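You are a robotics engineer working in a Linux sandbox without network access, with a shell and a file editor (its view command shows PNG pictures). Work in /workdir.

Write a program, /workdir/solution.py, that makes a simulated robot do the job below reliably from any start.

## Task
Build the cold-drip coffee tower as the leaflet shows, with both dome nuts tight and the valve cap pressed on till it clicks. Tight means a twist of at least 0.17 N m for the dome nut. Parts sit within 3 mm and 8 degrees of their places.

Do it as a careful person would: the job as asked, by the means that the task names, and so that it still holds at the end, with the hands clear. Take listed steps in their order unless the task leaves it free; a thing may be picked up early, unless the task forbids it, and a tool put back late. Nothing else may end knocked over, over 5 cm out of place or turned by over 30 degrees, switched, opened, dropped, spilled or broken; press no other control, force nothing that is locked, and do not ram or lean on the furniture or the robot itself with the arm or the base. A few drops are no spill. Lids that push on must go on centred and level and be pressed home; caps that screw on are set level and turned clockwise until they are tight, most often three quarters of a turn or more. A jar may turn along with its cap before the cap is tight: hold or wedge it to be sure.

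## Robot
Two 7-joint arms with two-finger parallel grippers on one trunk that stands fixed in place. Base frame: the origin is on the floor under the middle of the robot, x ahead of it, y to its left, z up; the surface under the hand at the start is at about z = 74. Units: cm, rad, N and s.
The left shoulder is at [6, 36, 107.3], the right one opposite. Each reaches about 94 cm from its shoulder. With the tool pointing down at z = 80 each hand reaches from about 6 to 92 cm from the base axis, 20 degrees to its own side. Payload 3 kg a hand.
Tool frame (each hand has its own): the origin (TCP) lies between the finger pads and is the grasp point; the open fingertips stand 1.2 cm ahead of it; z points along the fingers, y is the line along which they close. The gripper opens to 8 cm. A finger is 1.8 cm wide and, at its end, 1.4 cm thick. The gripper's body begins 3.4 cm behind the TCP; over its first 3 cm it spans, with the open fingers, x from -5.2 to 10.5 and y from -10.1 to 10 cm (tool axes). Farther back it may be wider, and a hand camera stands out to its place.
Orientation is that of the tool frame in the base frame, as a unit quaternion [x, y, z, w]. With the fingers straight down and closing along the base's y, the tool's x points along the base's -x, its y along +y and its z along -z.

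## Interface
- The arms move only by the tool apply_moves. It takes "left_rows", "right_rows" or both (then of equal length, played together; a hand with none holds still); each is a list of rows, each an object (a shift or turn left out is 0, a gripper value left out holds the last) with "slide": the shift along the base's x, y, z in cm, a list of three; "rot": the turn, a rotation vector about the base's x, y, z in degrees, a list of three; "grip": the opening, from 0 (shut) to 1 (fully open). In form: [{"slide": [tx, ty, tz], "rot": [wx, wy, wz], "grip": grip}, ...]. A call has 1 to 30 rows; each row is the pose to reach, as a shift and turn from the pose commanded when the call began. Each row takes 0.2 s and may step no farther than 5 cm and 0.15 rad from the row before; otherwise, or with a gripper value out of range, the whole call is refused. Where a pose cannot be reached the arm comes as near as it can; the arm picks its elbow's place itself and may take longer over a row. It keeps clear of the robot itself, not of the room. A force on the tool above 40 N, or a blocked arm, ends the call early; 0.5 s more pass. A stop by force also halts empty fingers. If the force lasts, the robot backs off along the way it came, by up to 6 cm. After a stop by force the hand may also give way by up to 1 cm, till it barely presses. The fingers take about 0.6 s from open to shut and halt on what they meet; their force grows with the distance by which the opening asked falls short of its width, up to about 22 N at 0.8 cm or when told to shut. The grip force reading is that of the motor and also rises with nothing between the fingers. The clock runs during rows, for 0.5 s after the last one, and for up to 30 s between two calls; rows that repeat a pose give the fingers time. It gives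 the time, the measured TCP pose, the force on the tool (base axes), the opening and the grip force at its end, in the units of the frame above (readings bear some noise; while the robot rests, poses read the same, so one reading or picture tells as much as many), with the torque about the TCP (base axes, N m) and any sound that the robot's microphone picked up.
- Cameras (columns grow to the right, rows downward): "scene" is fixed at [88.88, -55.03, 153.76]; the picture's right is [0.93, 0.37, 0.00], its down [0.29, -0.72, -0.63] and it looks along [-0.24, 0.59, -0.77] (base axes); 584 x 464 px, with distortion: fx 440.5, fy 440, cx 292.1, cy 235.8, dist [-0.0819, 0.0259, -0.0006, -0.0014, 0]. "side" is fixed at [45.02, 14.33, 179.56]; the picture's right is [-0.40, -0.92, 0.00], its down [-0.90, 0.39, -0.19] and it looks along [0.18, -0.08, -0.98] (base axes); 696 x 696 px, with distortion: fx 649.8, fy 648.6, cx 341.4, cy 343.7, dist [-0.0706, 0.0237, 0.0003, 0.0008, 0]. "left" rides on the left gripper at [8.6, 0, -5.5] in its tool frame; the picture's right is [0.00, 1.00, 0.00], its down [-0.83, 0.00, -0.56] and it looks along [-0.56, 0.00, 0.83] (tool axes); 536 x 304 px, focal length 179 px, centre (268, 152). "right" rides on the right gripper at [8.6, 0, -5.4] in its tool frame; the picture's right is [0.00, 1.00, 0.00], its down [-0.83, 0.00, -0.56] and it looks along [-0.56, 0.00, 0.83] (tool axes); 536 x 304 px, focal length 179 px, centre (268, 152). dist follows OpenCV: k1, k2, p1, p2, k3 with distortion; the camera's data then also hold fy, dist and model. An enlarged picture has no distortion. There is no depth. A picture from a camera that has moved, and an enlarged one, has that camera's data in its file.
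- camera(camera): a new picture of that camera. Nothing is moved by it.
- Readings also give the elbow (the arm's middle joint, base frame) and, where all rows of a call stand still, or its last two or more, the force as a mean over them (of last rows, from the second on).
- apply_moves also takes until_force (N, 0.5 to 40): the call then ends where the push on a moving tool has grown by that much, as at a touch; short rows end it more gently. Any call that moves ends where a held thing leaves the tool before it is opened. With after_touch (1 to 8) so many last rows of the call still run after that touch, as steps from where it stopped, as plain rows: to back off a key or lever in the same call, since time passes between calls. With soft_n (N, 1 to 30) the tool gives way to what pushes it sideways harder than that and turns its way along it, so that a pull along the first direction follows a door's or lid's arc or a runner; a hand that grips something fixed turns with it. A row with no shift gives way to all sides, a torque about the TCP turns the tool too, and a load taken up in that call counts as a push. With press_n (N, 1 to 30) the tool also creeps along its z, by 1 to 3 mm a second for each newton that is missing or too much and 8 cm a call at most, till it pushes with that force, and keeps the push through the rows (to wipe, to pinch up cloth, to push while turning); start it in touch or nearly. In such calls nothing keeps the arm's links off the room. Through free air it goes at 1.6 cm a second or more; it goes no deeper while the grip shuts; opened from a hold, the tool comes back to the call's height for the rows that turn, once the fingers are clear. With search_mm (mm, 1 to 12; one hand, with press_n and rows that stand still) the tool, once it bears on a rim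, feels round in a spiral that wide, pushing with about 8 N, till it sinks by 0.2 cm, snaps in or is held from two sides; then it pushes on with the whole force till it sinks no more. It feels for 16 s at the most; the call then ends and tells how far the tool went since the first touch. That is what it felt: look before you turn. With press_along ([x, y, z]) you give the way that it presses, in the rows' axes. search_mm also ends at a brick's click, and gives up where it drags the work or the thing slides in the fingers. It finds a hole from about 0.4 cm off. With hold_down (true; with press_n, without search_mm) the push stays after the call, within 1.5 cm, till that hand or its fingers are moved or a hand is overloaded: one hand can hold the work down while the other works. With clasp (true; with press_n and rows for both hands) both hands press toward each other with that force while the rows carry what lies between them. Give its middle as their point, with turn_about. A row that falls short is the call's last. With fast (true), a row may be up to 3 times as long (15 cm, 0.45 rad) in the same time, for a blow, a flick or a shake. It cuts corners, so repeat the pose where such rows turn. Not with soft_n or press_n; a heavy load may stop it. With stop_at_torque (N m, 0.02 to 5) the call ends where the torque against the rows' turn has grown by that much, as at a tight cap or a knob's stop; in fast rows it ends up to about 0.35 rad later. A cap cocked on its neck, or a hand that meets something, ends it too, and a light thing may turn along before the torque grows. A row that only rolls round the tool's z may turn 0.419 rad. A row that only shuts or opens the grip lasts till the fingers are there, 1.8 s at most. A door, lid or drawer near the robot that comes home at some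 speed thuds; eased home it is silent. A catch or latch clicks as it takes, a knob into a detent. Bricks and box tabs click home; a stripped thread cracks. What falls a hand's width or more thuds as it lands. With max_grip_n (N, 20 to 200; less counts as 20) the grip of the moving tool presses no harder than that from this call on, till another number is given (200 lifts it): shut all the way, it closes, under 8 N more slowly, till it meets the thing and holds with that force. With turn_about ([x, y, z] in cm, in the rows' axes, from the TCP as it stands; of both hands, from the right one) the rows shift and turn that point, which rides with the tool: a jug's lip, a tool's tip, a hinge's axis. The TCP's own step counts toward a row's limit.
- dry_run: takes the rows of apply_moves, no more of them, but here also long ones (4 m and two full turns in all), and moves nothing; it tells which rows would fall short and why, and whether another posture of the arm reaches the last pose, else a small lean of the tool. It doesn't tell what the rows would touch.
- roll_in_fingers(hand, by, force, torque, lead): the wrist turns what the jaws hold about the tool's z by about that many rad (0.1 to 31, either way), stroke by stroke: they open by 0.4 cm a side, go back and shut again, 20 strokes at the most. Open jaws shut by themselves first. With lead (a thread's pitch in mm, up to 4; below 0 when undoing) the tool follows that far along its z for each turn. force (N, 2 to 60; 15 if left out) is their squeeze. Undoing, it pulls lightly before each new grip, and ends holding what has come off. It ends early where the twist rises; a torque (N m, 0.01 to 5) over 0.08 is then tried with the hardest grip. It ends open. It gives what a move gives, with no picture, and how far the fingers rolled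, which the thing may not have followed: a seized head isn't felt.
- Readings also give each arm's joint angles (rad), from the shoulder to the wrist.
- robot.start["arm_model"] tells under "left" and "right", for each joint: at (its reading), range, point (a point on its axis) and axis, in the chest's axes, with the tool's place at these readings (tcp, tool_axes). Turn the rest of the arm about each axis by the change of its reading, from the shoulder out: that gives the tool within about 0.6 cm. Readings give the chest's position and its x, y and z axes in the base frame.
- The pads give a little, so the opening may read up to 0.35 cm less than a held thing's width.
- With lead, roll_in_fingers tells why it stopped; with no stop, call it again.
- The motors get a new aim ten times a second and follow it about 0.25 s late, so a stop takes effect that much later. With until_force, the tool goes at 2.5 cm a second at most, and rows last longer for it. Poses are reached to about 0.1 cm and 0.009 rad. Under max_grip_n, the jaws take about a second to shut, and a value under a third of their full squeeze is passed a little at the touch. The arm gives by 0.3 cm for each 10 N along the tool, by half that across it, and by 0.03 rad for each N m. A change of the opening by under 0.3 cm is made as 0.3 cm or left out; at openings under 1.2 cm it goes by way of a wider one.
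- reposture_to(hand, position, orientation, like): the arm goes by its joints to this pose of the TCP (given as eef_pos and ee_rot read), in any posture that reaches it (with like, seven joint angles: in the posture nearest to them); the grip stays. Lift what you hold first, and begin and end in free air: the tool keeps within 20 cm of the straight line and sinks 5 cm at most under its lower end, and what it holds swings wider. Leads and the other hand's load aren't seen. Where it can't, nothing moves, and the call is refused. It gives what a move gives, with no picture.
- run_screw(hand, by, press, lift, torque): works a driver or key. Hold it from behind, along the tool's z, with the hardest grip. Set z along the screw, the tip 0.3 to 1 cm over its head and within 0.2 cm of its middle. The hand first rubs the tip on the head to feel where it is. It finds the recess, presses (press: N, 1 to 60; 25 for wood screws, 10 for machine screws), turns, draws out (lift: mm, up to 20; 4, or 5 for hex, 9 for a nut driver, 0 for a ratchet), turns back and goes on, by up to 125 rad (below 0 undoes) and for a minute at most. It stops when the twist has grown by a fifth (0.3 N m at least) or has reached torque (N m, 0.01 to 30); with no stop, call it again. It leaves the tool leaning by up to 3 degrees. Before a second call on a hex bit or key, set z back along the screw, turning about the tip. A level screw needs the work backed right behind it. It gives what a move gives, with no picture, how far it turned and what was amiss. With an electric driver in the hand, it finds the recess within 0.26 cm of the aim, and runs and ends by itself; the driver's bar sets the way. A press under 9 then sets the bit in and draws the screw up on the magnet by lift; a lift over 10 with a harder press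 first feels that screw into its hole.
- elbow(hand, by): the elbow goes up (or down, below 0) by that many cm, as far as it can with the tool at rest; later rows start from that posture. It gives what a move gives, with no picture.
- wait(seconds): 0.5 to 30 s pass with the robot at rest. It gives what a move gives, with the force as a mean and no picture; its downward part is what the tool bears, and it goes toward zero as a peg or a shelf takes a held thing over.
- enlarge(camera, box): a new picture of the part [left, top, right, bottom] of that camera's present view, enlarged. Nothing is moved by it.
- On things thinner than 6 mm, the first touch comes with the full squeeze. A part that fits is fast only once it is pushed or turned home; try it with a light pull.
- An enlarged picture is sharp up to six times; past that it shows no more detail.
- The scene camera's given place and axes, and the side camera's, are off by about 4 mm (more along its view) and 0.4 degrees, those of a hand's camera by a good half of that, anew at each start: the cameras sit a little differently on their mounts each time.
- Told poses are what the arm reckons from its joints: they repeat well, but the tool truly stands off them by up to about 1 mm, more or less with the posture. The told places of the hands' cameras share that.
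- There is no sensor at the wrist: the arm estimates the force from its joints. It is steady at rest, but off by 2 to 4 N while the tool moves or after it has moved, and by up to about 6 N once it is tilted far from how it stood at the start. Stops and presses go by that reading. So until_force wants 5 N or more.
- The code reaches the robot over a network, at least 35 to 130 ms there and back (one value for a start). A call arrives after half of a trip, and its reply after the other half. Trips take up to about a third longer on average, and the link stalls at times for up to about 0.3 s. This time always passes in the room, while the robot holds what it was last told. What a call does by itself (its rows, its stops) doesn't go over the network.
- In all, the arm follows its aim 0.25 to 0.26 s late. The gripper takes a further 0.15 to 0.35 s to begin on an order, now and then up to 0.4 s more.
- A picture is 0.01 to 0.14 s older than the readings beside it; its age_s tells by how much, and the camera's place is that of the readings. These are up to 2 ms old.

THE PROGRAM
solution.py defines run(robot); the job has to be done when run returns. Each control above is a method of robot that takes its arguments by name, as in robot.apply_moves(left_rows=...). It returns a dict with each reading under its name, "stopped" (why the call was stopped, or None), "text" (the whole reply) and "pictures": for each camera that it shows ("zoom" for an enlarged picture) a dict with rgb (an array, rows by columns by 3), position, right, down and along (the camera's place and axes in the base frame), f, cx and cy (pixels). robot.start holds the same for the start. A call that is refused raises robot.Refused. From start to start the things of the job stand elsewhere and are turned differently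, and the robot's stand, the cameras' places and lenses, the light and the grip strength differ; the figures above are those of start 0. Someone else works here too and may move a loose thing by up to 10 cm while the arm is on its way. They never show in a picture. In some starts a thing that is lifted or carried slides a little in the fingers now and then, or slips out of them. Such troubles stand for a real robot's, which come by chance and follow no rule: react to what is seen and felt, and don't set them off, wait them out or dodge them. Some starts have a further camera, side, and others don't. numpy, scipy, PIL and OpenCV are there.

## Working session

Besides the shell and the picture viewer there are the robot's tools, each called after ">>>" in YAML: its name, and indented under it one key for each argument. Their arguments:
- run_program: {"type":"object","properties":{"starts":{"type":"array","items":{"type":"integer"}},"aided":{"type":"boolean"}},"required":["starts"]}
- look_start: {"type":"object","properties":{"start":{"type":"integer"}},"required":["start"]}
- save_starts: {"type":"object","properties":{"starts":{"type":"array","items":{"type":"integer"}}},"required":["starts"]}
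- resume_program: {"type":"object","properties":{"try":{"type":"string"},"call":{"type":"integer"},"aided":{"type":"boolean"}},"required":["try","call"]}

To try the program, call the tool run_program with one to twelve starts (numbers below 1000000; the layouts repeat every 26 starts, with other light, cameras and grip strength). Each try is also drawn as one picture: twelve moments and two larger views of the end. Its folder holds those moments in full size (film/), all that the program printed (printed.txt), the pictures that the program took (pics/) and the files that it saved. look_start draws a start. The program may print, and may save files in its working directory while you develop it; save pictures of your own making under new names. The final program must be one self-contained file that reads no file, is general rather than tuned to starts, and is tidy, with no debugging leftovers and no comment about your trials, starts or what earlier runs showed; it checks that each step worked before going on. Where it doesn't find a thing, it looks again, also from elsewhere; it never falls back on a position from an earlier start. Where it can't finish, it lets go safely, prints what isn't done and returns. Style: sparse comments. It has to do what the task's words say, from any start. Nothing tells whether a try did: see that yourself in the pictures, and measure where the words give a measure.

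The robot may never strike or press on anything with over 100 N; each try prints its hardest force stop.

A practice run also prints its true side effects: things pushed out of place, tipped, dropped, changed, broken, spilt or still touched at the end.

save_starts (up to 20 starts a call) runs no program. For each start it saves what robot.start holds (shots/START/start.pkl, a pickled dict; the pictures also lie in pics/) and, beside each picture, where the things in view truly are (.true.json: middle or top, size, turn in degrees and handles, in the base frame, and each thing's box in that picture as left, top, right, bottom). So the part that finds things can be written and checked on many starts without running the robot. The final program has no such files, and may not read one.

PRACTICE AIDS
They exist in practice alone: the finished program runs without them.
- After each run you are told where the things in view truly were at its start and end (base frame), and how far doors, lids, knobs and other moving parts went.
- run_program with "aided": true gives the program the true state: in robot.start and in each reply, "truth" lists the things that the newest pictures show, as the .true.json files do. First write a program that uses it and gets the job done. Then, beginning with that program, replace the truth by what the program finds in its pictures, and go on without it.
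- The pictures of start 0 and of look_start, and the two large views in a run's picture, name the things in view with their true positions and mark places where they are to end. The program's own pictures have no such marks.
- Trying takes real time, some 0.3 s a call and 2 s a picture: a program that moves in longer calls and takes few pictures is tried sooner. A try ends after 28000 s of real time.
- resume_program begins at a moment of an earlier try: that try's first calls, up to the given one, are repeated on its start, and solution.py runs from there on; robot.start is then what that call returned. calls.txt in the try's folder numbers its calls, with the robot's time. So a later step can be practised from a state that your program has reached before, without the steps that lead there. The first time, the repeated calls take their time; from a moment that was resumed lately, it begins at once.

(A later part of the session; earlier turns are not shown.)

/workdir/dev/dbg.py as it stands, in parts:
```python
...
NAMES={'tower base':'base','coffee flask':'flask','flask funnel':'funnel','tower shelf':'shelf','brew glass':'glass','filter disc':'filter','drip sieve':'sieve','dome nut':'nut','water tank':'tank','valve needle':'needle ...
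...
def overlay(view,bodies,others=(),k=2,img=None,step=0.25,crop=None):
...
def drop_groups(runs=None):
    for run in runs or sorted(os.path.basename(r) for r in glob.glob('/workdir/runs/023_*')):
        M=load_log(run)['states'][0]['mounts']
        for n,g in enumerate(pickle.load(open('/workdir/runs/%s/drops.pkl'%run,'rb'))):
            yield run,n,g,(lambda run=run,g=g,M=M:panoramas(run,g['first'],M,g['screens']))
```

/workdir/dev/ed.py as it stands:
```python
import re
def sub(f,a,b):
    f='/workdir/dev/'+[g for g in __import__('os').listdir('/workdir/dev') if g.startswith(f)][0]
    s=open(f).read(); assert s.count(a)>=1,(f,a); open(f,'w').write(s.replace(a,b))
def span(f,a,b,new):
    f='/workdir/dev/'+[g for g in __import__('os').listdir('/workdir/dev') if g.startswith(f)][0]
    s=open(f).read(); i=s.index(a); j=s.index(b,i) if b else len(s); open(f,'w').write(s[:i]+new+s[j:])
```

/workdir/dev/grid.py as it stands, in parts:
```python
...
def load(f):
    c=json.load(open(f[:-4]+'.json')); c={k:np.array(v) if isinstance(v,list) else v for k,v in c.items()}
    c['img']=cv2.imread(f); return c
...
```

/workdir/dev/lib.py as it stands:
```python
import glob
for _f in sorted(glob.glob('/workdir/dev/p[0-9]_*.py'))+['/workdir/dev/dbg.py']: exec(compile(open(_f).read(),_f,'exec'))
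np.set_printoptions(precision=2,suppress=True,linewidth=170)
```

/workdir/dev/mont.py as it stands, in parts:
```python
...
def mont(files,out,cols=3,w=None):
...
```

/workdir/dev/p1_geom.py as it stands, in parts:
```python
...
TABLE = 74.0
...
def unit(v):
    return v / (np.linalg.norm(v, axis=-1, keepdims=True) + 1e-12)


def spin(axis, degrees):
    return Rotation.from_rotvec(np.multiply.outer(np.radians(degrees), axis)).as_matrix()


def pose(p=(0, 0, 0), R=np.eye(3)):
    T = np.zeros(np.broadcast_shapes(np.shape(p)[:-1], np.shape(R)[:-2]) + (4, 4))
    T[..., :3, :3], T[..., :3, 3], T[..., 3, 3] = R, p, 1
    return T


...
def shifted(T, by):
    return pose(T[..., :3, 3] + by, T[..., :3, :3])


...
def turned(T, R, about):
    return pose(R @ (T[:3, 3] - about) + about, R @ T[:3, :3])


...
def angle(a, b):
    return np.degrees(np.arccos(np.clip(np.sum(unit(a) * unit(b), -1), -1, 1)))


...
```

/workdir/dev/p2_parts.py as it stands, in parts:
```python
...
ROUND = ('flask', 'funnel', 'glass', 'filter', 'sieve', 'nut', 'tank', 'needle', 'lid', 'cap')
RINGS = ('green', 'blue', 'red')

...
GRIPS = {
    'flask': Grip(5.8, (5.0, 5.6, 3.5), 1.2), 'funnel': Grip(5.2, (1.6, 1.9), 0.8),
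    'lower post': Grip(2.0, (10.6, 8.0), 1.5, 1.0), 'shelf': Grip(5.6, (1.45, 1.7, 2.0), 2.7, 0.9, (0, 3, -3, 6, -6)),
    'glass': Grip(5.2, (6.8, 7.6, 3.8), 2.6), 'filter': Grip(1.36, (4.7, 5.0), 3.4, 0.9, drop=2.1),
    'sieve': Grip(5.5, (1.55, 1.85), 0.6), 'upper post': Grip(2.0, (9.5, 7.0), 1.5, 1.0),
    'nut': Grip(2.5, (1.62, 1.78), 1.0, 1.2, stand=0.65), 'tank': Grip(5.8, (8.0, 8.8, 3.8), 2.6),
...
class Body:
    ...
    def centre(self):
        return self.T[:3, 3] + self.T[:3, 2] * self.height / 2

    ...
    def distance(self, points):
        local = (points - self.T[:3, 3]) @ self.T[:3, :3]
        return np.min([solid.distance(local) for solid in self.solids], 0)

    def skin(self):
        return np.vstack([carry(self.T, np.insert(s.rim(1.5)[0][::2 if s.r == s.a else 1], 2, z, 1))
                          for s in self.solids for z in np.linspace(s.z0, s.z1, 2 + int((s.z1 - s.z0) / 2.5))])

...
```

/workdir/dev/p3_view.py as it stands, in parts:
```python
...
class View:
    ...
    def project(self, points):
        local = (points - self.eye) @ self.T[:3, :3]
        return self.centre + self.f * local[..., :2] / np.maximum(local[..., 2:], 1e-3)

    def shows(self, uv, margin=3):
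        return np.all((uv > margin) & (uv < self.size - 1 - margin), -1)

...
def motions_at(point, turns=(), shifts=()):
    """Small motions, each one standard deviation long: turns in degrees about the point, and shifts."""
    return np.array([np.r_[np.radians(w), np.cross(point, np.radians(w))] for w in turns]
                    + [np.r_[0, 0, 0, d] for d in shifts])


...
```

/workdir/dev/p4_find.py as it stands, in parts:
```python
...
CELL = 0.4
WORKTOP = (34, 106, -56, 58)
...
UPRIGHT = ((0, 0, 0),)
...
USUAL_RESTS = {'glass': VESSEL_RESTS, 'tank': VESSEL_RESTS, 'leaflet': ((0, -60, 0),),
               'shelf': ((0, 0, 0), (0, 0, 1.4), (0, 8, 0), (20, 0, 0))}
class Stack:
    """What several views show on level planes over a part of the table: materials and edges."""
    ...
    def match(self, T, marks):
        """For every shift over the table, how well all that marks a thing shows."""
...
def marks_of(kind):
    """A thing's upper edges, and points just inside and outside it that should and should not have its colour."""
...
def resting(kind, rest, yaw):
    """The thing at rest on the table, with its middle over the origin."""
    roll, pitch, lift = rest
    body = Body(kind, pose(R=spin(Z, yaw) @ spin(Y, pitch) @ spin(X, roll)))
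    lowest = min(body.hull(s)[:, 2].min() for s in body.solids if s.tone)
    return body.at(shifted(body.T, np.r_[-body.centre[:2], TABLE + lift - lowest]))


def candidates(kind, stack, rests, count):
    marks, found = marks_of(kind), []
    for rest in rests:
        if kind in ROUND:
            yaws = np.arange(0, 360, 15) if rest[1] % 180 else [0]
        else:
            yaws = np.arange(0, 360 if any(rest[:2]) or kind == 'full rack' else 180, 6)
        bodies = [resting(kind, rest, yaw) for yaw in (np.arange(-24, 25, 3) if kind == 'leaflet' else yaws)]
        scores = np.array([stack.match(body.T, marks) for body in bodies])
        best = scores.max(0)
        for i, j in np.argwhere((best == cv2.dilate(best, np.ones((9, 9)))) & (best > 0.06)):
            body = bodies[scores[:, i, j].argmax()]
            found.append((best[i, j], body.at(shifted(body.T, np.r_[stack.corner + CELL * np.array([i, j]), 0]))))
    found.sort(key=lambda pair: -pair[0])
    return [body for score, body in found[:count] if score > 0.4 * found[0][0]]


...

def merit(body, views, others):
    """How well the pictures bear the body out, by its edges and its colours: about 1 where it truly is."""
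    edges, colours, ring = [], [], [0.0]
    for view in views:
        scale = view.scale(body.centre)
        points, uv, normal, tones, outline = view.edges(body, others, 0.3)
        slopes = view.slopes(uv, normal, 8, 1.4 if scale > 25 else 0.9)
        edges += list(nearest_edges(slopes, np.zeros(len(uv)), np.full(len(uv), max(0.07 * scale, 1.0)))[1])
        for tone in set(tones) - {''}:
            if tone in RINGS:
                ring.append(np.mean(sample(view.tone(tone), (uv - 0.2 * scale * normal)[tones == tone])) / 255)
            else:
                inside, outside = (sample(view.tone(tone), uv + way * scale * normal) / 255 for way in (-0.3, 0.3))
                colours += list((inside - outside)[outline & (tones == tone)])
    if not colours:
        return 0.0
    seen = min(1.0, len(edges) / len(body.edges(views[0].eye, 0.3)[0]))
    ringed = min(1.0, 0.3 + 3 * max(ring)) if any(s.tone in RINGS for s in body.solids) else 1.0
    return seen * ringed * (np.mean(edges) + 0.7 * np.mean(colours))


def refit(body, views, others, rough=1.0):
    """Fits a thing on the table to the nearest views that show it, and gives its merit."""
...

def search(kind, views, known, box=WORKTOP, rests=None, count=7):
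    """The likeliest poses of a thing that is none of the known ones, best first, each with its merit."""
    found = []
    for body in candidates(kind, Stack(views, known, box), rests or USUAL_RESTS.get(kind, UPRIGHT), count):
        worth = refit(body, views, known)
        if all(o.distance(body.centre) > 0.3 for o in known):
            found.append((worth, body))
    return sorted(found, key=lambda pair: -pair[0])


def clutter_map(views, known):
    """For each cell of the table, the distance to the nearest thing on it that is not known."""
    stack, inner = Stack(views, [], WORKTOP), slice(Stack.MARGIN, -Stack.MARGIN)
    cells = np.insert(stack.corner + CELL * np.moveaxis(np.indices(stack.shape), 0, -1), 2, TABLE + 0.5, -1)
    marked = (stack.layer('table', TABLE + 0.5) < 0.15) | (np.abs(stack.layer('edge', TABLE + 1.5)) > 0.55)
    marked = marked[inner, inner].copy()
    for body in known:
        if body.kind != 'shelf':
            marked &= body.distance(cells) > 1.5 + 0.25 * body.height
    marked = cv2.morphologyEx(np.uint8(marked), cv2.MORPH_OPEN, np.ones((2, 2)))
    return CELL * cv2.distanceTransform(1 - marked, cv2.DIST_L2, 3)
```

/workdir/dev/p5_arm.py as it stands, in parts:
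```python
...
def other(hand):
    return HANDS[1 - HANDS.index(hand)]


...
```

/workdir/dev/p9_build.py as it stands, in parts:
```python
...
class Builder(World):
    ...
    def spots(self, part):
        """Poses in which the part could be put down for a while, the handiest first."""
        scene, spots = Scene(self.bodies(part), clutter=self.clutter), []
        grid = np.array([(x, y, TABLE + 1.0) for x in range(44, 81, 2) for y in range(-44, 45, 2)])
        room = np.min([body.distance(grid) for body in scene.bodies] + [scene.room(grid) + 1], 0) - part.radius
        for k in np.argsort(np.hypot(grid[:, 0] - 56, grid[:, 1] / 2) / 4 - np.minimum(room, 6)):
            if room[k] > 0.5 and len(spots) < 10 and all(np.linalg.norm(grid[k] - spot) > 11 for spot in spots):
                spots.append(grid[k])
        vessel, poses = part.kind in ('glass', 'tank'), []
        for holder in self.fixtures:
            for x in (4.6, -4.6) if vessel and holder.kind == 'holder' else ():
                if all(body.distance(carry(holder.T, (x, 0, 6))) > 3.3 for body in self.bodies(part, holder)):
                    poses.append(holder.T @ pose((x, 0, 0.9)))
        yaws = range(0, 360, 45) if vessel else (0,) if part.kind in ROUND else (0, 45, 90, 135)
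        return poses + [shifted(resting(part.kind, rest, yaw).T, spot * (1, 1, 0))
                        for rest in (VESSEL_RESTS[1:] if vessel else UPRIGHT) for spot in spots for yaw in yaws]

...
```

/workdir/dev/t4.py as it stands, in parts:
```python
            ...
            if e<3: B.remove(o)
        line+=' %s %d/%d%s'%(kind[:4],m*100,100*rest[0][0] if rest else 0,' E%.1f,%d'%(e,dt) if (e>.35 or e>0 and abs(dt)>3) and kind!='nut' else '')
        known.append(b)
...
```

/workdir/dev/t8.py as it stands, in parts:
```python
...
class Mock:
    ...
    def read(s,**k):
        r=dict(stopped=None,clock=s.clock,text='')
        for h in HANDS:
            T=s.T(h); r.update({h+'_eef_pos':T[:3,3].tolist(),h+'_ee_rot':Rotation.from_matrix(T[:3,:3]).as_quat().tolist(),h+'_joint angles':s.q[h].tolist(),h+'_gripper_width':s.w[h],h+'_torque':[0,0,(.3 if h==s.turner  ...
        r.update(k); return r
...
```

View /workdir/v/a.png

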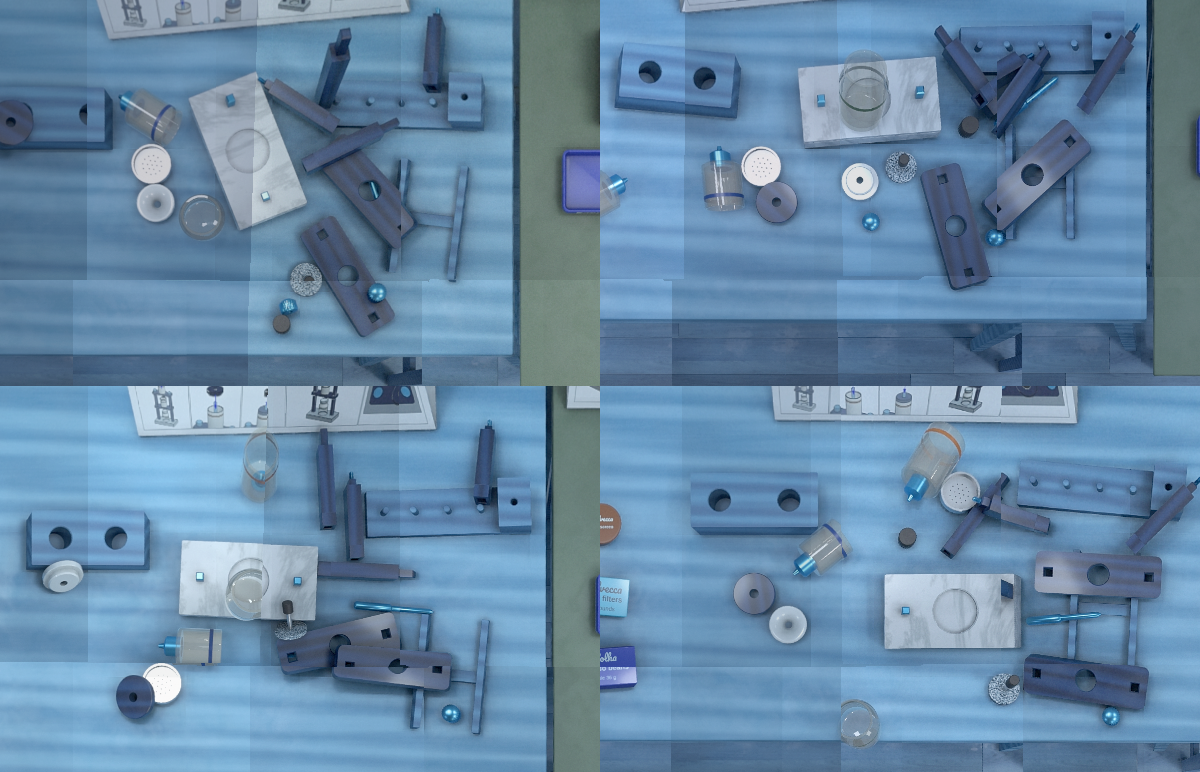

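```bash
cd /workdir && python3 - <<'E'
exec(open('/workdir/dev/ed.py').read())
span('p4',"def candidates(","def merit(",'''def fallen_rests(kind):
    """The ways in which a thing may lie after a fall: on the table, on other things or against them."""
    if kind == 'shelf':
        return list(product((0, 12, 25, 50, 90), (0, 8, -8, 17, -17), (0, 1.4, 2.8)))
    pitches = np.linspace(1, 179, 19 if Body(kind).height > 10 else 9)
    return list(product((0,), pitches, (0, 1.0, 2.0, 3.2)))


def candidates(kind, stack, rests, count):
    marks, found, long = marks_of(kind), [], Body(kind).height > 10
    for rest in rests:
        if kind == 'leaflet':
            yaws = np.arange(-24, 25, 3)
        elif kind in ROUND:
            yaws = np.arange(0, 360, 8 if long else 15) if 5 < rest[1] < 175 else [0]
        else:
            yaws = np.arange(0, 360 if any(rest[:2]) or kind == 'full rack' else 180, 6)
        level = resting(kind, rest, 0)
        poses = pose(R=spin(Z, yaws)) @ level.T
        scores = np.array([stack.match(T, marks) for T in poses])
        best = scores.max(0)
        for i, j in np.argwhere((best == cv2.dilate(best, np.ones((9, 9)))) & (best > 0.06)):
            found.append((best[i, j], shifted(poses[scores[:, i, j].argmax()], [*stack.corner + CELL * np.array([i, j]), 0])))
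    found.sort(key=lambda pair: -pair[0])
    return [Body(kind, T) for score, T in found[:count] if score > 0.4 * found[0][0]]


def freedom(body, rough=1.0):
    """The motions that a thing on the table may need, to come from a guess to its true pose."""
    along, square = body.T[:3, 2], body.kind not in ROUND
    tilt, level = angle(along, Z), unit(np.cross(along, Z) + 1e-6 * X)
    if body.kind == 'shelf':
        turns, rise = [5 * Z, 6 * body.T[:3, 0], 3 * body.T[:3, 1]], 0.6
    elif tilt < 0.01 or body.kind == 'leaflet':
        turns, rise = [(1.5 if 'post' in body.kind else 4) * Z] * square, 0.4 * (body.kind in VESSELS)
    else:
        turns, rise = [4 * level, 8 * Z if 20 < tilt < 160 else 4 * np.cross(level, along)] + [8 * along] * square, 0.3
    return motions_at(body.centre, rough * np.array(turns), rough * np.array([0.5 * X, 0.5 * Y, rise * Z]))


''')
sub('p2',"RINGS = (","VESSELS = ('glass', 'tank')\nRINGS = (")
sub('p9',"part.kind in ('glass', 'tank')","part.kind in VESSELS")
E
cat > dev/t11.py <<'E'
exec(open('/workdir/dev/lib.py').read())
runs=sorted(os.path.basename(r) for r in glob.glob('/workdir/runs/023_*'))[int(sys.argv[1])::2]
kinds=sys.argv[2].split(',') if len(sys.argv)>2 else None
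out=[]
for run,n,g,V in drop_groups(runs):
    E=[e for e in g['events'] if not kinds or any(k in e[0] for k in kinds)]
    if not E: continue
    V=V(); K=[Body(k,T) for k,T in g['known']]
    K=[b for b in K if b.kind not in GRIPS or b.kind in('cap','nut') or any(np.linalg.norm(b.centre-t['centre'])<.8 for t in g['truth'])]
    for kind,origin,T in E:
        at=Body(kind,T).centre; t0=time.time(); box=(at[0]-16,at[0]+16,at[1]-16,at[1]+16)
        C=[t for t in g['truth'] if NAMES.get(t['name'],t['name'])==kind and all(np.linalg.norm(b.centre-t['centre'])>.8 for b in K if b.kind==kind)]
        def d(F):
            if not F: return '-'
            m,b=F[0]; tl=angle(b.T[:3,2],Z)
            if not C: return '%.2f t%d z%.1f ?'%(m,tl,b.centre[2]-74)
            t=min(C,key=lambda t:np.linalg.norm(b.centre-t['centre'])); e=np.linalg.norm(b.centre-t['centre']); dt=abs(tl-t['tilt'])
            if kind=='shelf': dt=min(dt,abs(180-tl-t['tilt']))
            return '%.2f %s'%(m,'ok' if e<.5 and dt<7 else 'BAD e%.1f t%d/%d z%.1f'%(e,tl,t['tilt'],t['centre'][2]-74))+(' t%d'%tl if e<.5 and dt<7 and tl>5 else '')
        U=search(kind,V,K,box); F=search(kind,V,K,box,fallen_rests(kind),24)
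        print(kind,run[9:],n,'| usual',d(U),'| fallen',d(F),'| %.0fs'%(time.time()-t0),flush=True)
        out.append((run,n,kind,[(m,b.T) for m,b in U[:3]],[(m,b.T) for m,b in F[:6]]))
pickle.dump(out,open('/workdir/v/t11_%s.pkl'%sys.argv[1],'wb'))
E
(python3 dev/t11.py 0 > v/o0 2>&1 & python3 dev/t11.py 1 > v/o1 2>&1; wait); sort v/o0 v/o1 | cut -c1-130 | awk '{print}' | head -130
```

```text
cap 0 1 | usual 1.27 t0 z0.9 ? | fallen 1.31 t2 z0.7 ? | 1s
cap 10 1 | usual 1.28 t0 z0.9 ? | fallen 1.30 t1 z1.0 ? | 2s
cap 2 1 | usual 1.17 t0 z0.9 ? | fallen 1.18 t0 z0.8 ? | 1s
cap 4 1 | usual 1.14 t0 z0.9 ? | fallen 1.15 t179 z1.0 ? | 1s
cap 5 1 | usual 0.35 t0 z0.9 ? | fallen 0.61 t117 z2.3 ? | 2s
filter 0 0 | usual 1.26 ok | fallen 1.29 ok | 2s
filter 1 0 | usual 1.28 ok | fallen 1.30 ok | 1s
filter 10 0 | usual 0.43 BAD e1.0 t0/111 z1.4 | fallen 0.57 BAD e1.3 t153/111 z1.4 | 3s
filter 13 0 | usual 1.21 ok | fallen 1.22 ok | 2s
filter 2 0 | usual 0.34 BAD e11.0 t0/111 z1.4 | fallen 1.04 ok t111 | 2s
filter 4 0 | usual 0.70 BAD e1.2 t0/0 z3.4 | fallen 1.19 BAD e0.7 t15/0 z3.4 | 2s
filter 5 0 | usual 0.32 BAD e3.1 t0/61 z3.2 | fallen 0.90 ok t54 | 3s
filter 7 0 | usual 0.57 BAD e1.7 t0/11 z3.9 | fallen 1.19 ok t10 | 2s
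flask 0 0 | usual 0.97 ok | fallen 0.97 ok | 5s
flask 1 0 | usual 0.17 BAD e10.7 t0/13 z6.7 | fallen 0.56 ok t6 | 5s
flask 10 0 | usual 0.29 BAD e3.0 t0/0 z6.7 | fallen 0.77 ok | 5s
flask 13 0 | usual 1.03 ok | fallen 1.04 ok | 3s
flask 2 0 | usual 0.93 ok | fallen 0.94 ok | 5s
flask 5 0 | usual 0.23 BAD e9.5 t0/0 z6.7 | fallen 0.65 ok | 5s
flask 7 0 | usual 0.40 BAD e1.3 t0/51 z4.6 | fallen 0.94 ok t50 | 4s
funnel 0 1 | usual 1.21 ok | fallen 1.22 ok | 3s
funnel 1 1 | usual 0.94 BAD e0.1 t0/180 z0.8 | fallen 1.23 ok t178 | 3s
funnel 10 1 | usual 1.20 ok | fallen 1.23 ok | 3s
funnel 13 1 | usual 1.23 ok | fallen 1.27 ok | 3s
funnel 2 1 | usual 0.64 BAD e7.7 t0/0 z3.6 | fallen 0.80 ok | 3s
funnel 4 1 | usual 1.15 ok | fallen 1.16 ok | 3s
funnel 5 1 | usual 0.67 BAD e1.9 t0/122 z2.5 | fallen 1.27 ok t121 | 3s
glass 0 1 | usual 0.88 ok t90 | fallen 0.88 ok t90 | 6s
glass 1 1 | usual 0.94 ok t89 | fallen 0.94 ok t89 | 6s
glass 10 1 | usual 0.91 ok t89 | fallen 0.91 ok t89 | 5s
glass 2 1 | usual 0.80 ok t89 | fallen 0.80 ok t89 | 4s
glass 4 1 | usual 0.72 ok t88 | fallen 0.72 ok t88 | 5s
glass 5 1 | usual 0.81 ok t87 | fallen 0.82 ok t87 | 5s
glass 7 1 | usual 0.31 BAD e6145.6 t51/87 z-6073.9 | fallen 0.61 BAD e6146.5 t157/87 z-6073.9 | 5s
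lid 0 0 | usual 0.43 BAD e4.8 t0/0 z4.2 | fallen 0.86 ok | 4s
lid 1 0 | usual 0.90 ok | fallen 0.93 ok | 4s
lid 10 0 | usual 1.06 ok | fallen 1.08 BAD e0.7 t177/0 z0.8 | 3s
lid 13 0 | usual 0.82 ok | fallen 0.92 BAD e0.5 t175/0 z0.8 | 3s
lid 2 0 | usual 0.68 ok | fallen 0.79 BAD e0.6 t175/0 z0.8 | 3s
lid 4 0 | usual 0.84 ok | fallen 0.91 BAD e1.1 t164/0 z0.8 | 3s
lid 5 0 | usual 0.57 BAD e1.1 t0/27 z1.8 | fallen 0.95 ok t26 | 3s
lid 7 0 | usual 0.86 ok | fallen 0.96 ok t5 | 3s
lower post 0 0 | usual 0.44 BAD e1.1 t0/0 z7.8 | fallen 1.15 ok | 4s
lower post 0 2 | usual 0.57 BAD e1.1 t0/0 z7.8 | fallen 1.05 ok | 4s
lower post 1 0 | usual 0.38 BAD e0.7 t0/0 z6.8 | fallen 0.59 BAD e15.8 t51/0 z6.8 | 4s
lower post 1 2 | usual 0.24 BAD e7.6 t0/92 z2.2 | fallen 0.37 BAD e13.0 t40/83 z1.9 | 5s
lower post 10 0 | usual 0.35 BAD e7.8 t0/101 z2.0 | fallen 0.65 BAD e1.0 t97/101 z2.0 | 4s
lower post 10 2 | usual 0.62 ok | fallen 0.62 ok | 5s
lower post 13 0 | usual 0.25 BAD e6.0 t0/90 z1.0 | fallen 0.85 BAD e0.8 t89/90 z1.0 | 4s
lower post 13 2 | usual 0.54 BAD e2.8 t0/0 z9.6 | fallen 0.27 BAD e21.3 t2/0 z9.6 | 4s
lower post 2 0 | usual 0.59 BAD e2.9 t0/0 z9.6 | fallen 1.18 ok | 3s
lower post 4 0 | usual 0.58 BAD e2.9 t0/0 z9.6 | fallen 1.09 ok | 4s
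lower post 4 2 | usual 0.60 BAD e3.0 t0/0 z9.6 | fallen 1.24 ok | 4s
lower post 5 0 | usual 0.64 ok | fallen 1.21 ok | 4s
lower post 5 2 | usual 0.21 BAD e18.9 t0/90 z1.0 | fallen 0.41 BAD e17.2 t126/90 z1.0 | 4s
lower post 7 0 | usual 0.20 BAD e8.5 t0/90 z1.0 | fallen 0.43 BAD e6.0 t99/90 z1.0 | 4s
lower post 7 2 | usual 0.25 BAD e6.6 t0/90 z1.0 | fallen 0.65 ok t86 | 4s
needle 0 1 | usual 0.43 BAD e17.2 t0/90 z0.6 | fallen 0.53 BAD e17.0 t178/90 z0.6 | 5s
needle 1 1 | usual 0.42 BAD e5.7 t0/90 z0.6 | fallen 0.91 BAD e1.6 t90/90 z0.6 | 4s
needle 10 1 | usual 0.35 BAD e5.1 t0/90 z0.6 | fallen 1.27 ok t89 | 4s
needle 13 1 | usual 0.40 BAD e8.8 t0/102 z1.6 | fallen 1.30 ok t101 | 4s
needle 2 1 | usual 0.33 BAD e9.5 t0/90 z0.6 | fallen 1.15 ok t88 | 4s
needle 4 1 | usual 0.47 BAD e17.2 t0/90 z0.6 | fallen 0.90 BAD e0.7 t95/90 z0.6 | 4s
needle 5 1 | usual 0.35 BAD e14.6 t0/90 z0.6 | fallen 1.27 ok t90 | 4s
needle 7 1 | usual 0.33 BAD e5.6 t0/90 z0.6 | fallen 1.25 ok t89 | 4s
nut 0 0 | usual 0.96 BAD e0.6 t0/90 z1.3 | fallen 1.09 BAD e0.6 t17/90 z1.3 | 2s
nut 0 2 | usual 0.88 BAD e0.6 t0/90 z1.3 | fallen 1.27 BAD e12.3 t8/90 z1.3 | 1s
nut 1 0 | usual 1.25 ok | fallen 1.32 ok | 2s
nut 1 2 | usual 1.25 ok | fallen 1.33 BAD e0.1 t176/0 z0.9 | 2s
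nut 10 0 | usual 1.18 ok | fallen 1.36 BAD e0.2 t171/0 z0.9 | 1s
nut 10 2 | usual 1.30 BAD e22.1 t0/0 z0.9 | fallen 1.34 BAD e22.0 t25/0 z0.9 | 2s
nut 13 0 | usual 1.36 ok | fallen 1.44 ok t5 | 1s
nut 13 2 | usual 0.41 BAD e16.9 t0/0 z0.9 | fallen 0.51 BAD e17.8 t178/0 z0.9 | 2s
nut 4 0 | usual 1.20 ok | fallen 1.25 BAD e0.5 t172/0 z0.9 | 1s
nut 4 2 | usual 1.26 BAD e19.8 t0/0 z0.9 | fallen 1.27 BAD e19.8 t1/0 z0.9 | 1s
nut 5 2 | usual 1.18 BAD e24.2 t0/0 z0.9 | fallen 1.29 BAD e24.1 t39/0 z0.9 | 2s
nut 7 0 | usual 1.31 t0 z0.9 ? | fallen 1.35 t5 z1.0 ? | 2s
nut 7 2 | usual 0.50 BAD e3.3 t0/11 z4.1 | fallen 1.19 ok t5 | 2s
shelf 0 0 | usual 0.44 BAD e1.1 t26/90 z2.8 | fallen 0.56 BAD e1.0 t23/90 z2.8 | 9s
shelf 0 1 | usual 1.18 ok | fallen 1.18 ok | 10s
shelf 1 0 | usual 0.95 ok | fallen 0.95 ok | 10s
shelf 10 0 | usual 0.89 ok | fallen 0.98 ok | 9s
shelf 10 1 | usual 0.99 ok | fallen 0.99 ok | 8s
shelf 13 0 | usual 1.02 ok | fallen 1.02 ok | 9s
shelf 13 1 | usual 1.09 ok t17 | fallen 1.09 ok t17 | 8s
shelf 2 0 | usual 0.93 ok t8 | fallen 0.93 ok t8 | 9s
shelf 2 1 | usual 0.92 ok t7 | fallen 0.92 ok t7 | 8s
shelf 4 0 | usual 0.84 ok | fallen 0.81 ok | 9s
shelf 4 1 | usual 0.73 ok | fallen 0.73 ok | 9s
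shelf 5 0 | usual 0.88 ok t7 | fallen 0.88 ok t7 | 9s
shelf 5 1 | usual 0.88 ok t6 | fallen 0.88 ok t6 | 8s
shelf 7 0 | usual 0.70 ok t11 | fallen 0.71 ok t11 | 9s
shelf 7 1 | usual 0.97 ok | fallen 0.97 ok | 9s
sieve 10 2 | usual 1.17 ok | fallen 1.26 BAD e0.7 t179/0 z0.7 | 2s
sieve 13 2 | usual 0.87 ok | fallen 0.96 BAD e0.7 t179/0 z0.7 | 3s
sieve 2 2 | usual 1.04 ok | fallen 1.16 BAD e0.7 t179/0 z0.7 | 3s
sieve 4 2 | usual 1.13 ok | fallen 1.24 BAD e0.6 t179/0 z0.7 | 2s
tank 10 2 | usual 0.35 BAD e18.4 t91/90 z2.9 | fallen 0.43 BAD e1.7 t67/90 z2.9 | 6s
tank 13 2 | usual 0.86 ok t89 | fallen 0.86 ok t89 | 6s
tank 2 2 | usual 1.00 ok | fallen 1.00 ok | 4s
upper post 0 1 | usual 0.51 BAD e17.7 t0/97 z1.5 | fallen 1.05 ok t97 | 5s
upper post 0 2 | usual 0.53 BAD e5.9 t0/84 z2.5 | fallen 0.72 BAD e7.9 t0/84 z2.5 | 4s
upper post 1 1 | usual 0.35 BAD e3.5 t0/66 z3.7 | fallen 0.85 BAD e18.9 t98/66 z3.7 | 5s
upper post 1 2 | usual 0.20 BAD e4.7 t0/104 z3.0 | fallen 0.38 BAD e10.7 t138/104 z3.0 | 5s
upper post 10 1 | usual 0.27 BAD e15.9 t0/90 z1.0 | fallen 1.12 ok t92 | 5s
upper post 10 2 | usual 0.40 BAD e12.8 t0/98 z1.8 | fallen 0.97 ok t98 | 5s
upper post 13 1 | usual 0.26 BAD e15.3 t0/74 z4.2 | fallen 0.39 BAD e23.3 t118/74 z4.2 | 4s
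upper post 13 2 | usual 0.23 BAD e26.5 t0/78 z2.4 | fallen 0.32 BAD e26.6 t1/78 z2.4 | 4s
upper post 2 1 | usual 0.44 BAD e2.3 t0/15 z7.2 | fallen 0.46 BAD e1.7 t23/15 z7.2 | 4s
upper post 4 1 | usual 0.55 BAD e1.1 t0/0 z7.1 | fallen 0.74 BAD e13.6 t31/0 z7.1 | 4s
upper post 4 2 | usual 0.28 BAD e13.3 t0/99 z3.0 | fallen 0.61 BAD e13.7 t3/99 z3.0 | 4s
upper post 5 1 | usual 0.22 BAD e15.7 t0/98 z1.5 | fallen 0.90 ok t99 | 4s
upper post 5 2 | usual 0.37 BAD e24.8 t0/90 z1.0 | fallen 0.76 BAD e0.5 t89/90 z1.0 | 4s
upper post 7 1 | usual 0.66 ok | fallen 1.22 ok | 6s
upper post 7 2 | usual 0.23 BAD e5.1 t0/0 z6.1 | fallen 1.31 ok t90 | 5s
```

```bash
cd /workdir && python3 - <<'E'
exec(open('/workdir/dev/ed.py').read())
sub('p4',"""    return [Body(kind, T) for score, T in found[:count] if score > 0.4 * found[0][0]]
""","""    chosen = []
    for score, T in found[:400]:
        near = [body for body in chosen if np.linalg.norm((body.centre - Body(kind, T).centre)[:2]) < 2.5]
        if score > 0.4 * found[0][0] and len(near) < 8 and len(chosen) < count:
            chosen.append(Body(kind, T))
    return chosen
""")
span('p4',"def search(","def clutter_map(",'''def is_borne(body, others):
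    """Whether the table and the other things could keep the body as it lies."""
    points = body.skin()
    gaps = np.min([points[:, 2] - TABLE] + [0.7 * other.distance(points) for other in others], 0)
    feet = np.float32(points[gaps < 0.35, :2])
    return len(feet) > 0 and gaps.min() > -0.4 and cv2.pointPolygonTest(cv2.convexHull(feet), body.centre[:2], True) > -1.2


def judge(body, views, known):
    """Fits a guess and gives its merit, less where it is unlikely to lie so."""
    worth = refit(body, views, known)
    if any(other.distance(body.centre) < 0.3 for other in known):
        return 0.0
    if body.kind in GRIPS:
        worth -= 0.2 * (not is_borne(body, known)) + 0.12 * (body.T[2, 2] < -0.7)
    return worth


def variants(body):
    """Poses that look much like this one."""
    along, level = body.T[:3, 2], unit(np.cross(body.T[:3, 2], Z) + 1e-6 * X)
    if 'post' in body.kind or body.kind == 'needle':
        return [shifted(turned(body.T, spin(level, flip) @ spin(along, roll), body.centre), slide * along)
                for flip in (0, 180) for slide in (-2.6, -1.3, 0, 1.3, 2.6)
                for roll in ((0,) if body.kind in ROUND else (0, 25, -25))]
    return []


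def search(kind, views, known, box=WORKTOP, fallen=False):
    """The likeliest poses of a thing that is none of the known ones, best first, each with its merit."""
    rests, count = (fallen_rests(kind), 40) if fallen else (USUAL_RESTS.get(kind, UPRIGHT), 7)
    found = [(judge(body, views, known), body) for body in candidates(kind, Stack(views, known, box), rests, count)]
    for _, best in sorted(found, key=lambda pair: -pair[0])[:2 * fallen]:
        found += [(judge(body, views, known), body) for body in map(best.at, variants(best))]
    return sorted(found, key=lambda pair: -pair[0])


''')
E
cat > dev/t11.py <<'E'
exec(open('/workdir/dev/lib.py').read())
runs=sorted(os.path.basename(r) for r in glob.glob('/workdir/runs/023_*'))[int(sys.argv[1])::2]
ORDER=['shelf','tank','glass','flask','lid','funnel','sieve','filter','cap','nut','upper post','lower post','needle']
out=[]
for run,n,g,V in drop_groups(runs):
    V=V(); K=[Body(k,T) for k,T in g['known']]
    K=[b for b in K if b.kind not in GRIPS or b.kind in('cap','nut') or any(np.linalg.norm(b.centre-t['centre'])<.8 for t in g['truth'])]
    if n==0: old=[]
    old=[b for b in old if refit(b,V,K)>.5 and all(o.distance(b.centre)>.3 for o in K)]; K+=old
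    for kind,origin,T in sorted(g['events'],key=lambda e:ORDER.index(e[0])):
        at=Body(kind,T).centre; t0=time.time(); box=(at[0]-18,at[0]+18,at[1]-18,at[1]+18)
        C=[t for t in g['truth'] if NAMES.get(t['name'],t['name'])==kind and all(np.linalg.norm(b.centre-t['centre'])>.8 for b in K if b.kind==kind)]
        def d(F):
            if not F: return '-'
            m,b=F[0]; tl=angle(b.T[:3,2],Z)
            if not C: return '%.2f t%d z%.1f ?'%(m,tl,b.centre[2]-74)
            t=min(C,key=lambda t:np.linalg.norm(b.centre-t['centre'])); e=np.linalg.norm(b.centre-t['centre']); dt=abs(tl-t['tilt'])
            if kind=='shelf': dt=min(dt,abs(180-tl-t['tilt']))
            return '%.2f %s'%(m,'ok' if e<.5 and dt<7 else 'BAD e%.1f t%d/%d z%.1f'%(e,tl,t['tilt'],t['centre'][2]-74))+(' t%d'%tl if e<.5 and dt<7 and tl>5 else '')
        U=search(kind,V,K); F=search(kind,V,K,box,True); B=sorted([(m+.12,b) for m,b in U]+F,key=lambda p:-p[0])
        print(kind,run[9:],n,'|',d(B),'| usual',d(U),'| fallen',d(F),'| %.0fs'%(time.time()-t0),flush=True)
        out.append((run,n,kind,[(m,b.T) for m,b in B[:6]],[(b.kind,b.T) for b in K],C,at))
        if B and B[0][0]>.6: K.append(B[0][1]); old.append(B[0][1])
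pickle.dump(out,open('/workdir/v/t11_%s.pkl'%sys.argv[1],'wb'))
E
(python3 dev/t11.py 0 > v/o0 2>&1 & python3 dev/t11.py 1 > v/o1 2>&1; wait); sort v/o0 v/o1 | awk -F'|' '$2~/BAD|\?/' | cut -c1-130 | head -50; echo; sort v/o0 v/o1 | awk -F'|' '$2~/ok/{split($1,a," "); printf "%s%s", (a[1]!=p?"\n" a[1] ":":""), $2; p=a[1]}' | sed 's/ ok//g'
```

```text
cap 0 1 | 1.39 t0 z0.9 ? | usual 1.27 t0 z0.9 ? | fallen 1.31 t2 z0.7 ? | 2s
cap 10 1 | 1.40 t0 z0.9 ? | usual 1.28 t0 z0.9 ? | fallen 1.30 t1 z1.0 ? | 2s
cap 2 1 | 1.29 t0 z0.9 ? | usual 1.17 t0 z0.9 ? | fallen 1.18 t0 z0.8 ? | 2s
cap 4 1 | 1.26 t0 z0.9 ? | usual 1.14 t0 z0.9 ? | fallen 1.15 t0 z1.0 ? | 2s
cap 5 1 | 0.58 t0 z0.9 ? | usual 0.46 t0 z0.9 ? | fallen 0.51 t55 z3.2 ? | 3s
filter 10 0 | 0.55 BAD e1.0 t0/111 z1.4 | usual 0.43 BAD e1.0 t0/111 z1.4 | fallen 0.45 BAD e1.3 t153/111 z1.4 | 4s
filter 4 0 | 1.19 BAD e0.7 t15/0 z3.4 | usual 0.50 BAD e40.4 t0/0 z3.4 | fallen 1.19 BAD e0.7 t15/0 z3.4 | 4s
filter 5 0 | 0.54 BAD e34.4 t0/61 z3.2 | usual 0.42 BAD e34.4 t0/61 z3.2 | fallen 0.37 BAD e4.3 t24/61 z3.2 | 5s
glass 7 1 | 0.48 BAD e6144.9 t35/87 z-6073.9 | usual 0.27 BAD e6153.3 t60/87 z-6073.9 | fallen 0.48 BAD e6144.9 t35/87 z-6073.9 | 
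lower post 1 0 | 0.77 BAD e19.7 t96/0 z6.8 | usual 0.24 BAD e33.3 t0/0 z6.8 | fallen 0.77 BAD e19.7 t96/0 z6.8 | 14s
lower post 13 2 | 0.66 BAD e2.8 t0/0 z9.6 | usual 0.54 BAD e2.8 t0/0 z9.6 | fallen 0.57 BAD e17.1 t87/0 z9.6 | 10s
lower post 4 2 | 0.53 BAD e33.2 t0/97 z1.8 | usual 0.41 BAD e33.2 t0/97 z1.8 | fallen 0.50 BAD e20.2 t86/97 z1.8 | 12s
lower post 5 2 | 0.55 BAD e3.1 t67/90 z1.0 | usual 0.21 BAD e31.0 t0/90 z1.0 | fallen 0.55 BAD e3.1 t67/90 z1.0 | 12s
lower post 7 0 | 0.48 BAD e43.9 t0/90 z1.0 | usual 0.36 BAD e43.9 t0/90 z1.0 | fallen 0.45 BAD e1.2 t90/90 z1.0 | 14s
needle 0 1 | 0.48 BAD e39.3 t0/90 z0.6 | usual 0.36 BAD e39.3 t0/90 z0.6 | fallen 0.41 BAD e20.4 t170/90 z0.6 | 8s
nut 0 0 | 1.08 BAD e0.6 t0/90 z1.3 | usual 0.96 BAD e0.6 t0/90 z1.3 | fallen 0.94 BAD e0.4 t130/90 z1.3 | 3s
nut 0 2 | 1.41 BAD e12.3 t2/90 z1.3 | usual 0.94 BAD e0.6 t0/90 z1.3 | fallen 1.41 BAD e12.3 t2/90 z1.3 | 2s
nut 1 2 | 1.23 t20 z1.1 ? | usual 0.62 t0 z0.9 ? | fallen 1.23 t20 z1.1 ? | 3s
nut 10 0 | 1.35 BAD e0.3 t7/0 z0.9 | usual 1.18 ok | fallen 1.35 BAD e0.3 t7/0 z0.9 | 1s
nut 10 2 | 1.42 t0 z0.9 ? | usual 1.30 t0 z0.9 ? | fallen 1.33 t4 z0.9 ? | 3s
nut 13 2 | 0.67 t0 z0.9 ? | usual 0.55 t0 z0.9 ? | fallen 0.33 t23 z1.1 ? | 3s
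nut 4 2 | 1.38 t0 z0.9 ? | usual 1.26 t0 z0.9 ? | fallen 1.27 t1 z0.9 ? | 3s
nut 5 2 | 1.30 BAD e24.2 t0/0 z0.9 | usual 1.18 BAD e24.2 t0/0 z0.9 | fallen 1.29 BAD e24.1 t39/0 z0.9 | 3s
nut 7 0 | 1.43 t0 z0.9 ? | usual 1.31 t0 z0.9 ? | fallen 1.34 t5 z0.9 ? | 2s
nut 7 2 | 1.20 BAD e0.1 t18/11 z4.1 | usual 0.63 BAD e45.0 t0/11 z4.1 | fallen 1.20 BAD e0.1 t18/11 z4.1 | 3s
shelf 0 0 | 0.59 BAD e46.0 t13/90 z2.8 | usual 0.47 BAD e46.0 t13/90 z2.8 | fallen 0.52 BAD e13.4 t8/90 z2.8 | 14s
tank 10 2 | 0.46 BAD e1.5 t88/90 z2.9 | usual 0.34 BAD e1.5 t88/90 z2.9 | fallen 0.34 BAD e1.5 t88/90 z2.9 | 10s
upper post 1 1 | 0.85 BAD e18.9 t98/66 z3.7 | usual 0.25 BAD e38.7 t0/66 z3.7 | fallen 0.85 BAD e18.9 t98/66 z3.7 | 16s
upper post 1 2 | 0.78 BAD e17.6 t48/104 z3.0 | usual 0.36 BAD e3.4 t0/66 z3.7 | fallen 0.78 BAD e17.6 t48/104 z3.0 | 12s
upper post 13 1 | 0.54 BAD e34.2 t0/74 z4.2 | usual 0.42 BAD e34.2 t0/74 z4.2 | fallen 0.46 BAD e23.6 t118/74 z4.2 | 12s
upper post 13 2 | 0.54 BAD e34.2 t0/75 z4.2 | usual 0.42 BAD e34.2 t0/75 z4.2 | fallen 0.42 BAD e5.0 t90/78 z2.4 | 13s
upper post 2 1 | 0.52 BAD e2.3 t0/15 z7.2 | usual 0.40 BAD e2.3 t0/15 z7.2 | fallen 0.50 BAD e2.0 t16/15 z7.2 | 12s
upper post 4 2 | 0.50 BAD e18.3 t82/99 z3.0 | usual 0.28 BAD e32.8 t0/99 z3.0 | fallen 0.50 BAD e18.3 t82/99 z3.0 | 13s
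upper post 5 2 | 0.76 BAD e8.4 t87/90 z1.0 | usual 0.22 BAD e40.6 t0/90 z1.0 | fallen 0.76 BAD e8.4 t87/90 z1.0 | 13s


filter: 1.38  1.40  1.33  1.04 t111  1.18 t10 
flask: 1.09  0.56 t6  0.77  1.15  1.05  0.65  0.94 t50 
funnel: 1.33  1.11 t178  1.32  1.35  0.80  1.27  1.27 t121 
glass: 1.00 t90  1.06 t89  1.03 t89  0.92 t89  0.84 t88  0.74 t87 
lid: 0.86  1.02  1.18  0.94  0.80  0.96  0.91 t20  0.98 
lower: 1.15  0.80 t85  0.95 t92  0.94 t101  1.16  1.13 t89  1.20  1.24  1.21  1.26 t89 
needle: 1.24 t90  1.27 t89  1.10 t101  1.24 t91  1.29 t89  1.29 t90  1.25 t89 
nut: 1.38  1.48  1.32 
shelf: 1.30  1.07  1.01  1.11  0.94  1.01 t17  0.85 t8  1.02  0.96  0.65  0.80 t7  0.80 t6  0.62 t11  1.09 
sieve: 1.29  1.03  1.16  1.26 
tank: 0.98 t89  1.12 
upper: 1.05 t96  0.85 t84  1.25 t89  1.00 t98  1.09  0.96 t97  1.22  1.31 t90 
```

```bash
cd /workdir && cat > dev/tmp.py <<'E'
exec(open('/workdir/dev/lib.py').read())
O=pickle.load(open('/workdir/v/t11_0.pkl','rb'))+pickle.load(open('/workdir/v/t11_1.pkl','rb'))
want=[('filter',10,0),('filter',5,0),('lower post',1,0),('lower post',13,2),('lower post',4,2),('lower post',5,2),('lower post',7,0),('tank',10,2),('upper post',13,1),('upper post',2,1),('upper post',5,2),('cap',5,1)]
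ims=[]
for kind,s,n in want:
    run,_,_,B,K,C,at=[o for o in O if o[0]=='023_start%d'%s and o[1]==n and o[2]==kind][0]
    V=[v for r,m,g,v in drop_groups([run]) if m==n][0]()
    c=np.array(min(C,key=lambda t:np.linalg.norm(at[:2]-t['centre'][:2]))['centre']) if C else np.r_[at[:2],76]
    v=min((v for v in V if v.shows(v.project(c),60)),key=lambda v:np.linalg.norm(v.eye-c))
    near=[Body(kind,T) for m,T in B if np.linalg.norm(Body(kind,T).centre-c)<4][:1]
    im=overlay(v,near,[Body(*k) for k in K],k=1,step=.5)[...,::-1][...,::-1]; u=v.project(c).astype(int); im=np.pad(im,((130,130),(130,130),(0,0)))[u[1]:u[1]+260,u[0]:u[0]+260].copy()
    cv2.circle(im,(130,130),2,(0,0,255),-1); cv2.putText(im,'%s %d/%d'%(kind,s,n),(3,14),0,.5,(255,255,255),1,cv2.LINE_AA); ims.append(im)
mont(ims,'/workdir/v/a.png',4)
E
python3 dev/tmp.py
```

```text
(no output)
```

View /workdir/v/a.png

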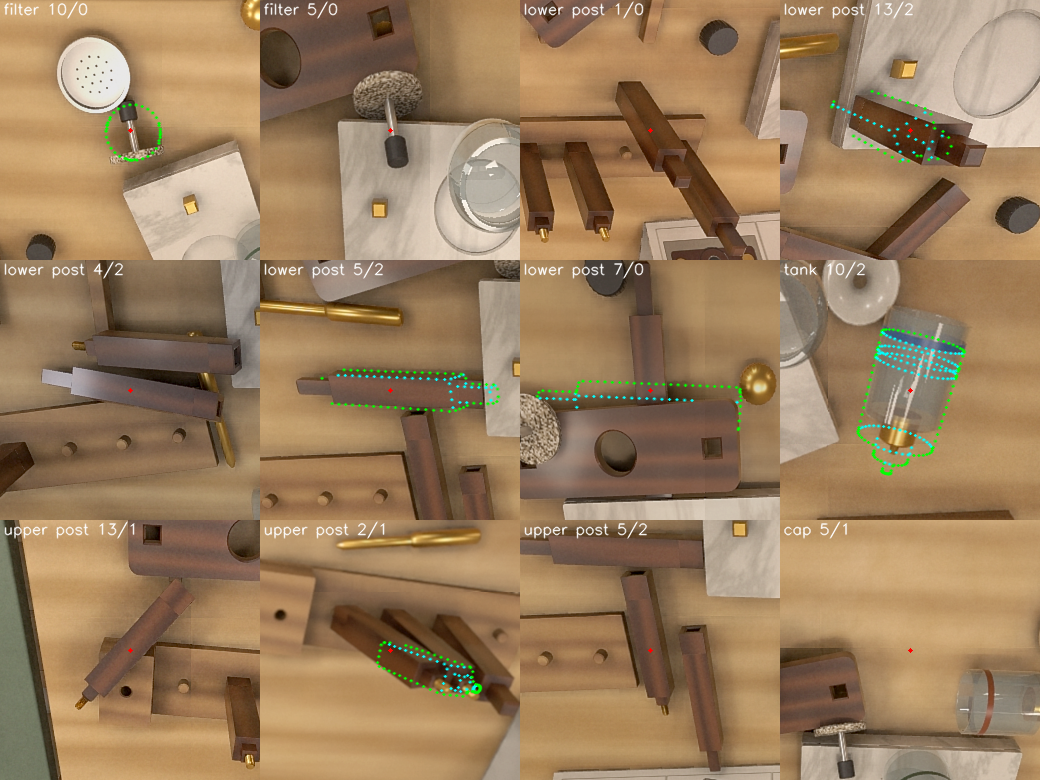

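```bash
cd /workdir && cat > dev/t12.py <<'E'
"""reference poses of dropped things, from the truth; all of them then count as known"""
exec(open('/workdir/dev/lib.py').read())
runs=sorted(os.path.basename(r) for r in glob.glob('/workdir/runs/023_*'))[int(sys.argv[1])::2]
out=[]
for run,n,g,V in drop_groups(runs):
    V=V(); K=[Body(k,T) for k,T in g['known']]
    K=[b for b in K if b.kind not in GRIPS or b.kind in('cap','nut') or any(np.linalg.norm(b.centre-t['centre'])<.5 for t in g['truth'])]
    if n==0: old=[]
    old=[b for b in old if any(np.linalg.norm(b.centre-t['centre'])<.4 and NAMES.get(t['name'],t['name'])==b.kind for t in g['truth'])]; new=[]
    for t in g['truth']:
        kind=NAMES.get(t['name'],t['name']); c=np.array(t['centre'])
        if kind not in GRIPS or c[2]<70 or any(b.kind==kind and np.linalg.norm(b.centre-c)<1 for b in K+old+new): continue
        Rs=[spin(Z,t['yaw'])] if t['tilt']==0 else [spin(Z,a)@spin(Y,t['tilt'])@spin(Z,r) for a in range(0,360,12) for r in ((0,) if kind in ROUND else (0,90) if kind=='shelf' else (0,))]
        if kind=='shelf' and t['tilt']: Rs=[spin(spin(Z,a)@X,t['tilt'])@spin(Z,t['yaw']) for a in range(0,360,20)]
        B=[Body(kind,pose(c-R[:,2]*Body(kind).height/2,R)) for R in Rs]
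        m=[refit(b,V,K+old)-max(np.linalg.norm(b.centre-c)-.3,0)-max(abs(angle(b.T[:3,2],Z)-t['tilt'])-5,0)/20 for b in B]; new.append(B[np.argmax(m)])
    allb=K+old+new
    for b in new:
        o=[x for x in allb if x is not b]; m=refit(b.at(b.T),V,o)
        out.append((run,n,b.kind,b.T,[(x.kind,x.T) for x in o],m,is_borne(b,o)))
    old+=new
pickle.dump(out,open('/workdir/v/ref%s.pkl'%sys.argv[1],'wb'))
E
(python3 dev/t12.py 0 > v/o0 2>&1 & python3 dev/t12.py 1 > v/o1 2>&1; wait); cat v/o0 v/o1 | tail -5
cat > dev/tmp.py <<'E'
exec(open('/workdir/dev/lib.py').read())
R=pickle.load(open('/workdir/v/ref0.pkl','rb'))+pickle.load(open('/workdir/v/ref1.pkl','rb'))
for k in GRIPS: print(k,' '.join('%.2f%s%s'%(r[5],'t%d'%angle(r[3][:3,2],Z) if angle(r[3][:3,2],Z)>5 else '','' if r[6] else '!') for r in R if r[2]==k))
E
python3 dev/tmp.py
```

```text
flask 0.96 0.76 0.91 0.92 0.66 0.70t12 1.02 0.99 0.94t50 0.97
funnel 1.21 1.20 0.80 1.27t121 1.18t178 1.23 1.15 1.26
lower post 1.04 1.04t85 0.94t101 1.05t98 1.16 1.12 1.20 1.00t89 1.10t89 0.96 1.02t81 0.95t92 0.96t82 1.13t89 1.03 1.22 0.70t96 0.74t88 0.95t88 1.26t89
shelf 0.84t90! 1.18 1.04t7 0.89 0.99 0.93t8! 0.90t178 0.90t7 0.88t6! 0.95 1.02! 1.09t17! 0.86 0.73! 0.78t11 0.97 0.86t11
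glass 0.88t90 0.91t89 0.93t89 0.80t89 0.82t86 0.94t89 0.86t89 0.72t88
filter 1.26 1.10t110 1.09t110 1.11t110 1.04t111 0.97t61 1.28 1.21 1.08 1.18t10 1.18t10
sieve 1.16 1.03 0.92 1.12
upper post 1.05t96 0.86t84 1.25t89 1.01t98 0.78t14 0.93t26 0.96t97 0.88t89 1.09t65 0.95t103! 1.03t74 0.87t77 1.07 0.85t98! 1.21 1.31t90
nut 1.26t89 1.27t89 1.20 0.25 1.27 1.38 1.20 1.19t12
tank 0.96t92 0.93t90 1.00 0.94t90 0.86t89 0.78t89
needle 0.32t89 1.28t89 1.24t91 1.28t90 1.24t90 1.30t101! 1.29t89 1.25t89 1.24t89
lid 0.80 1.06 0.68 0.96t26 0.90 0.81 0.76 0.84 0.86
cap 
```

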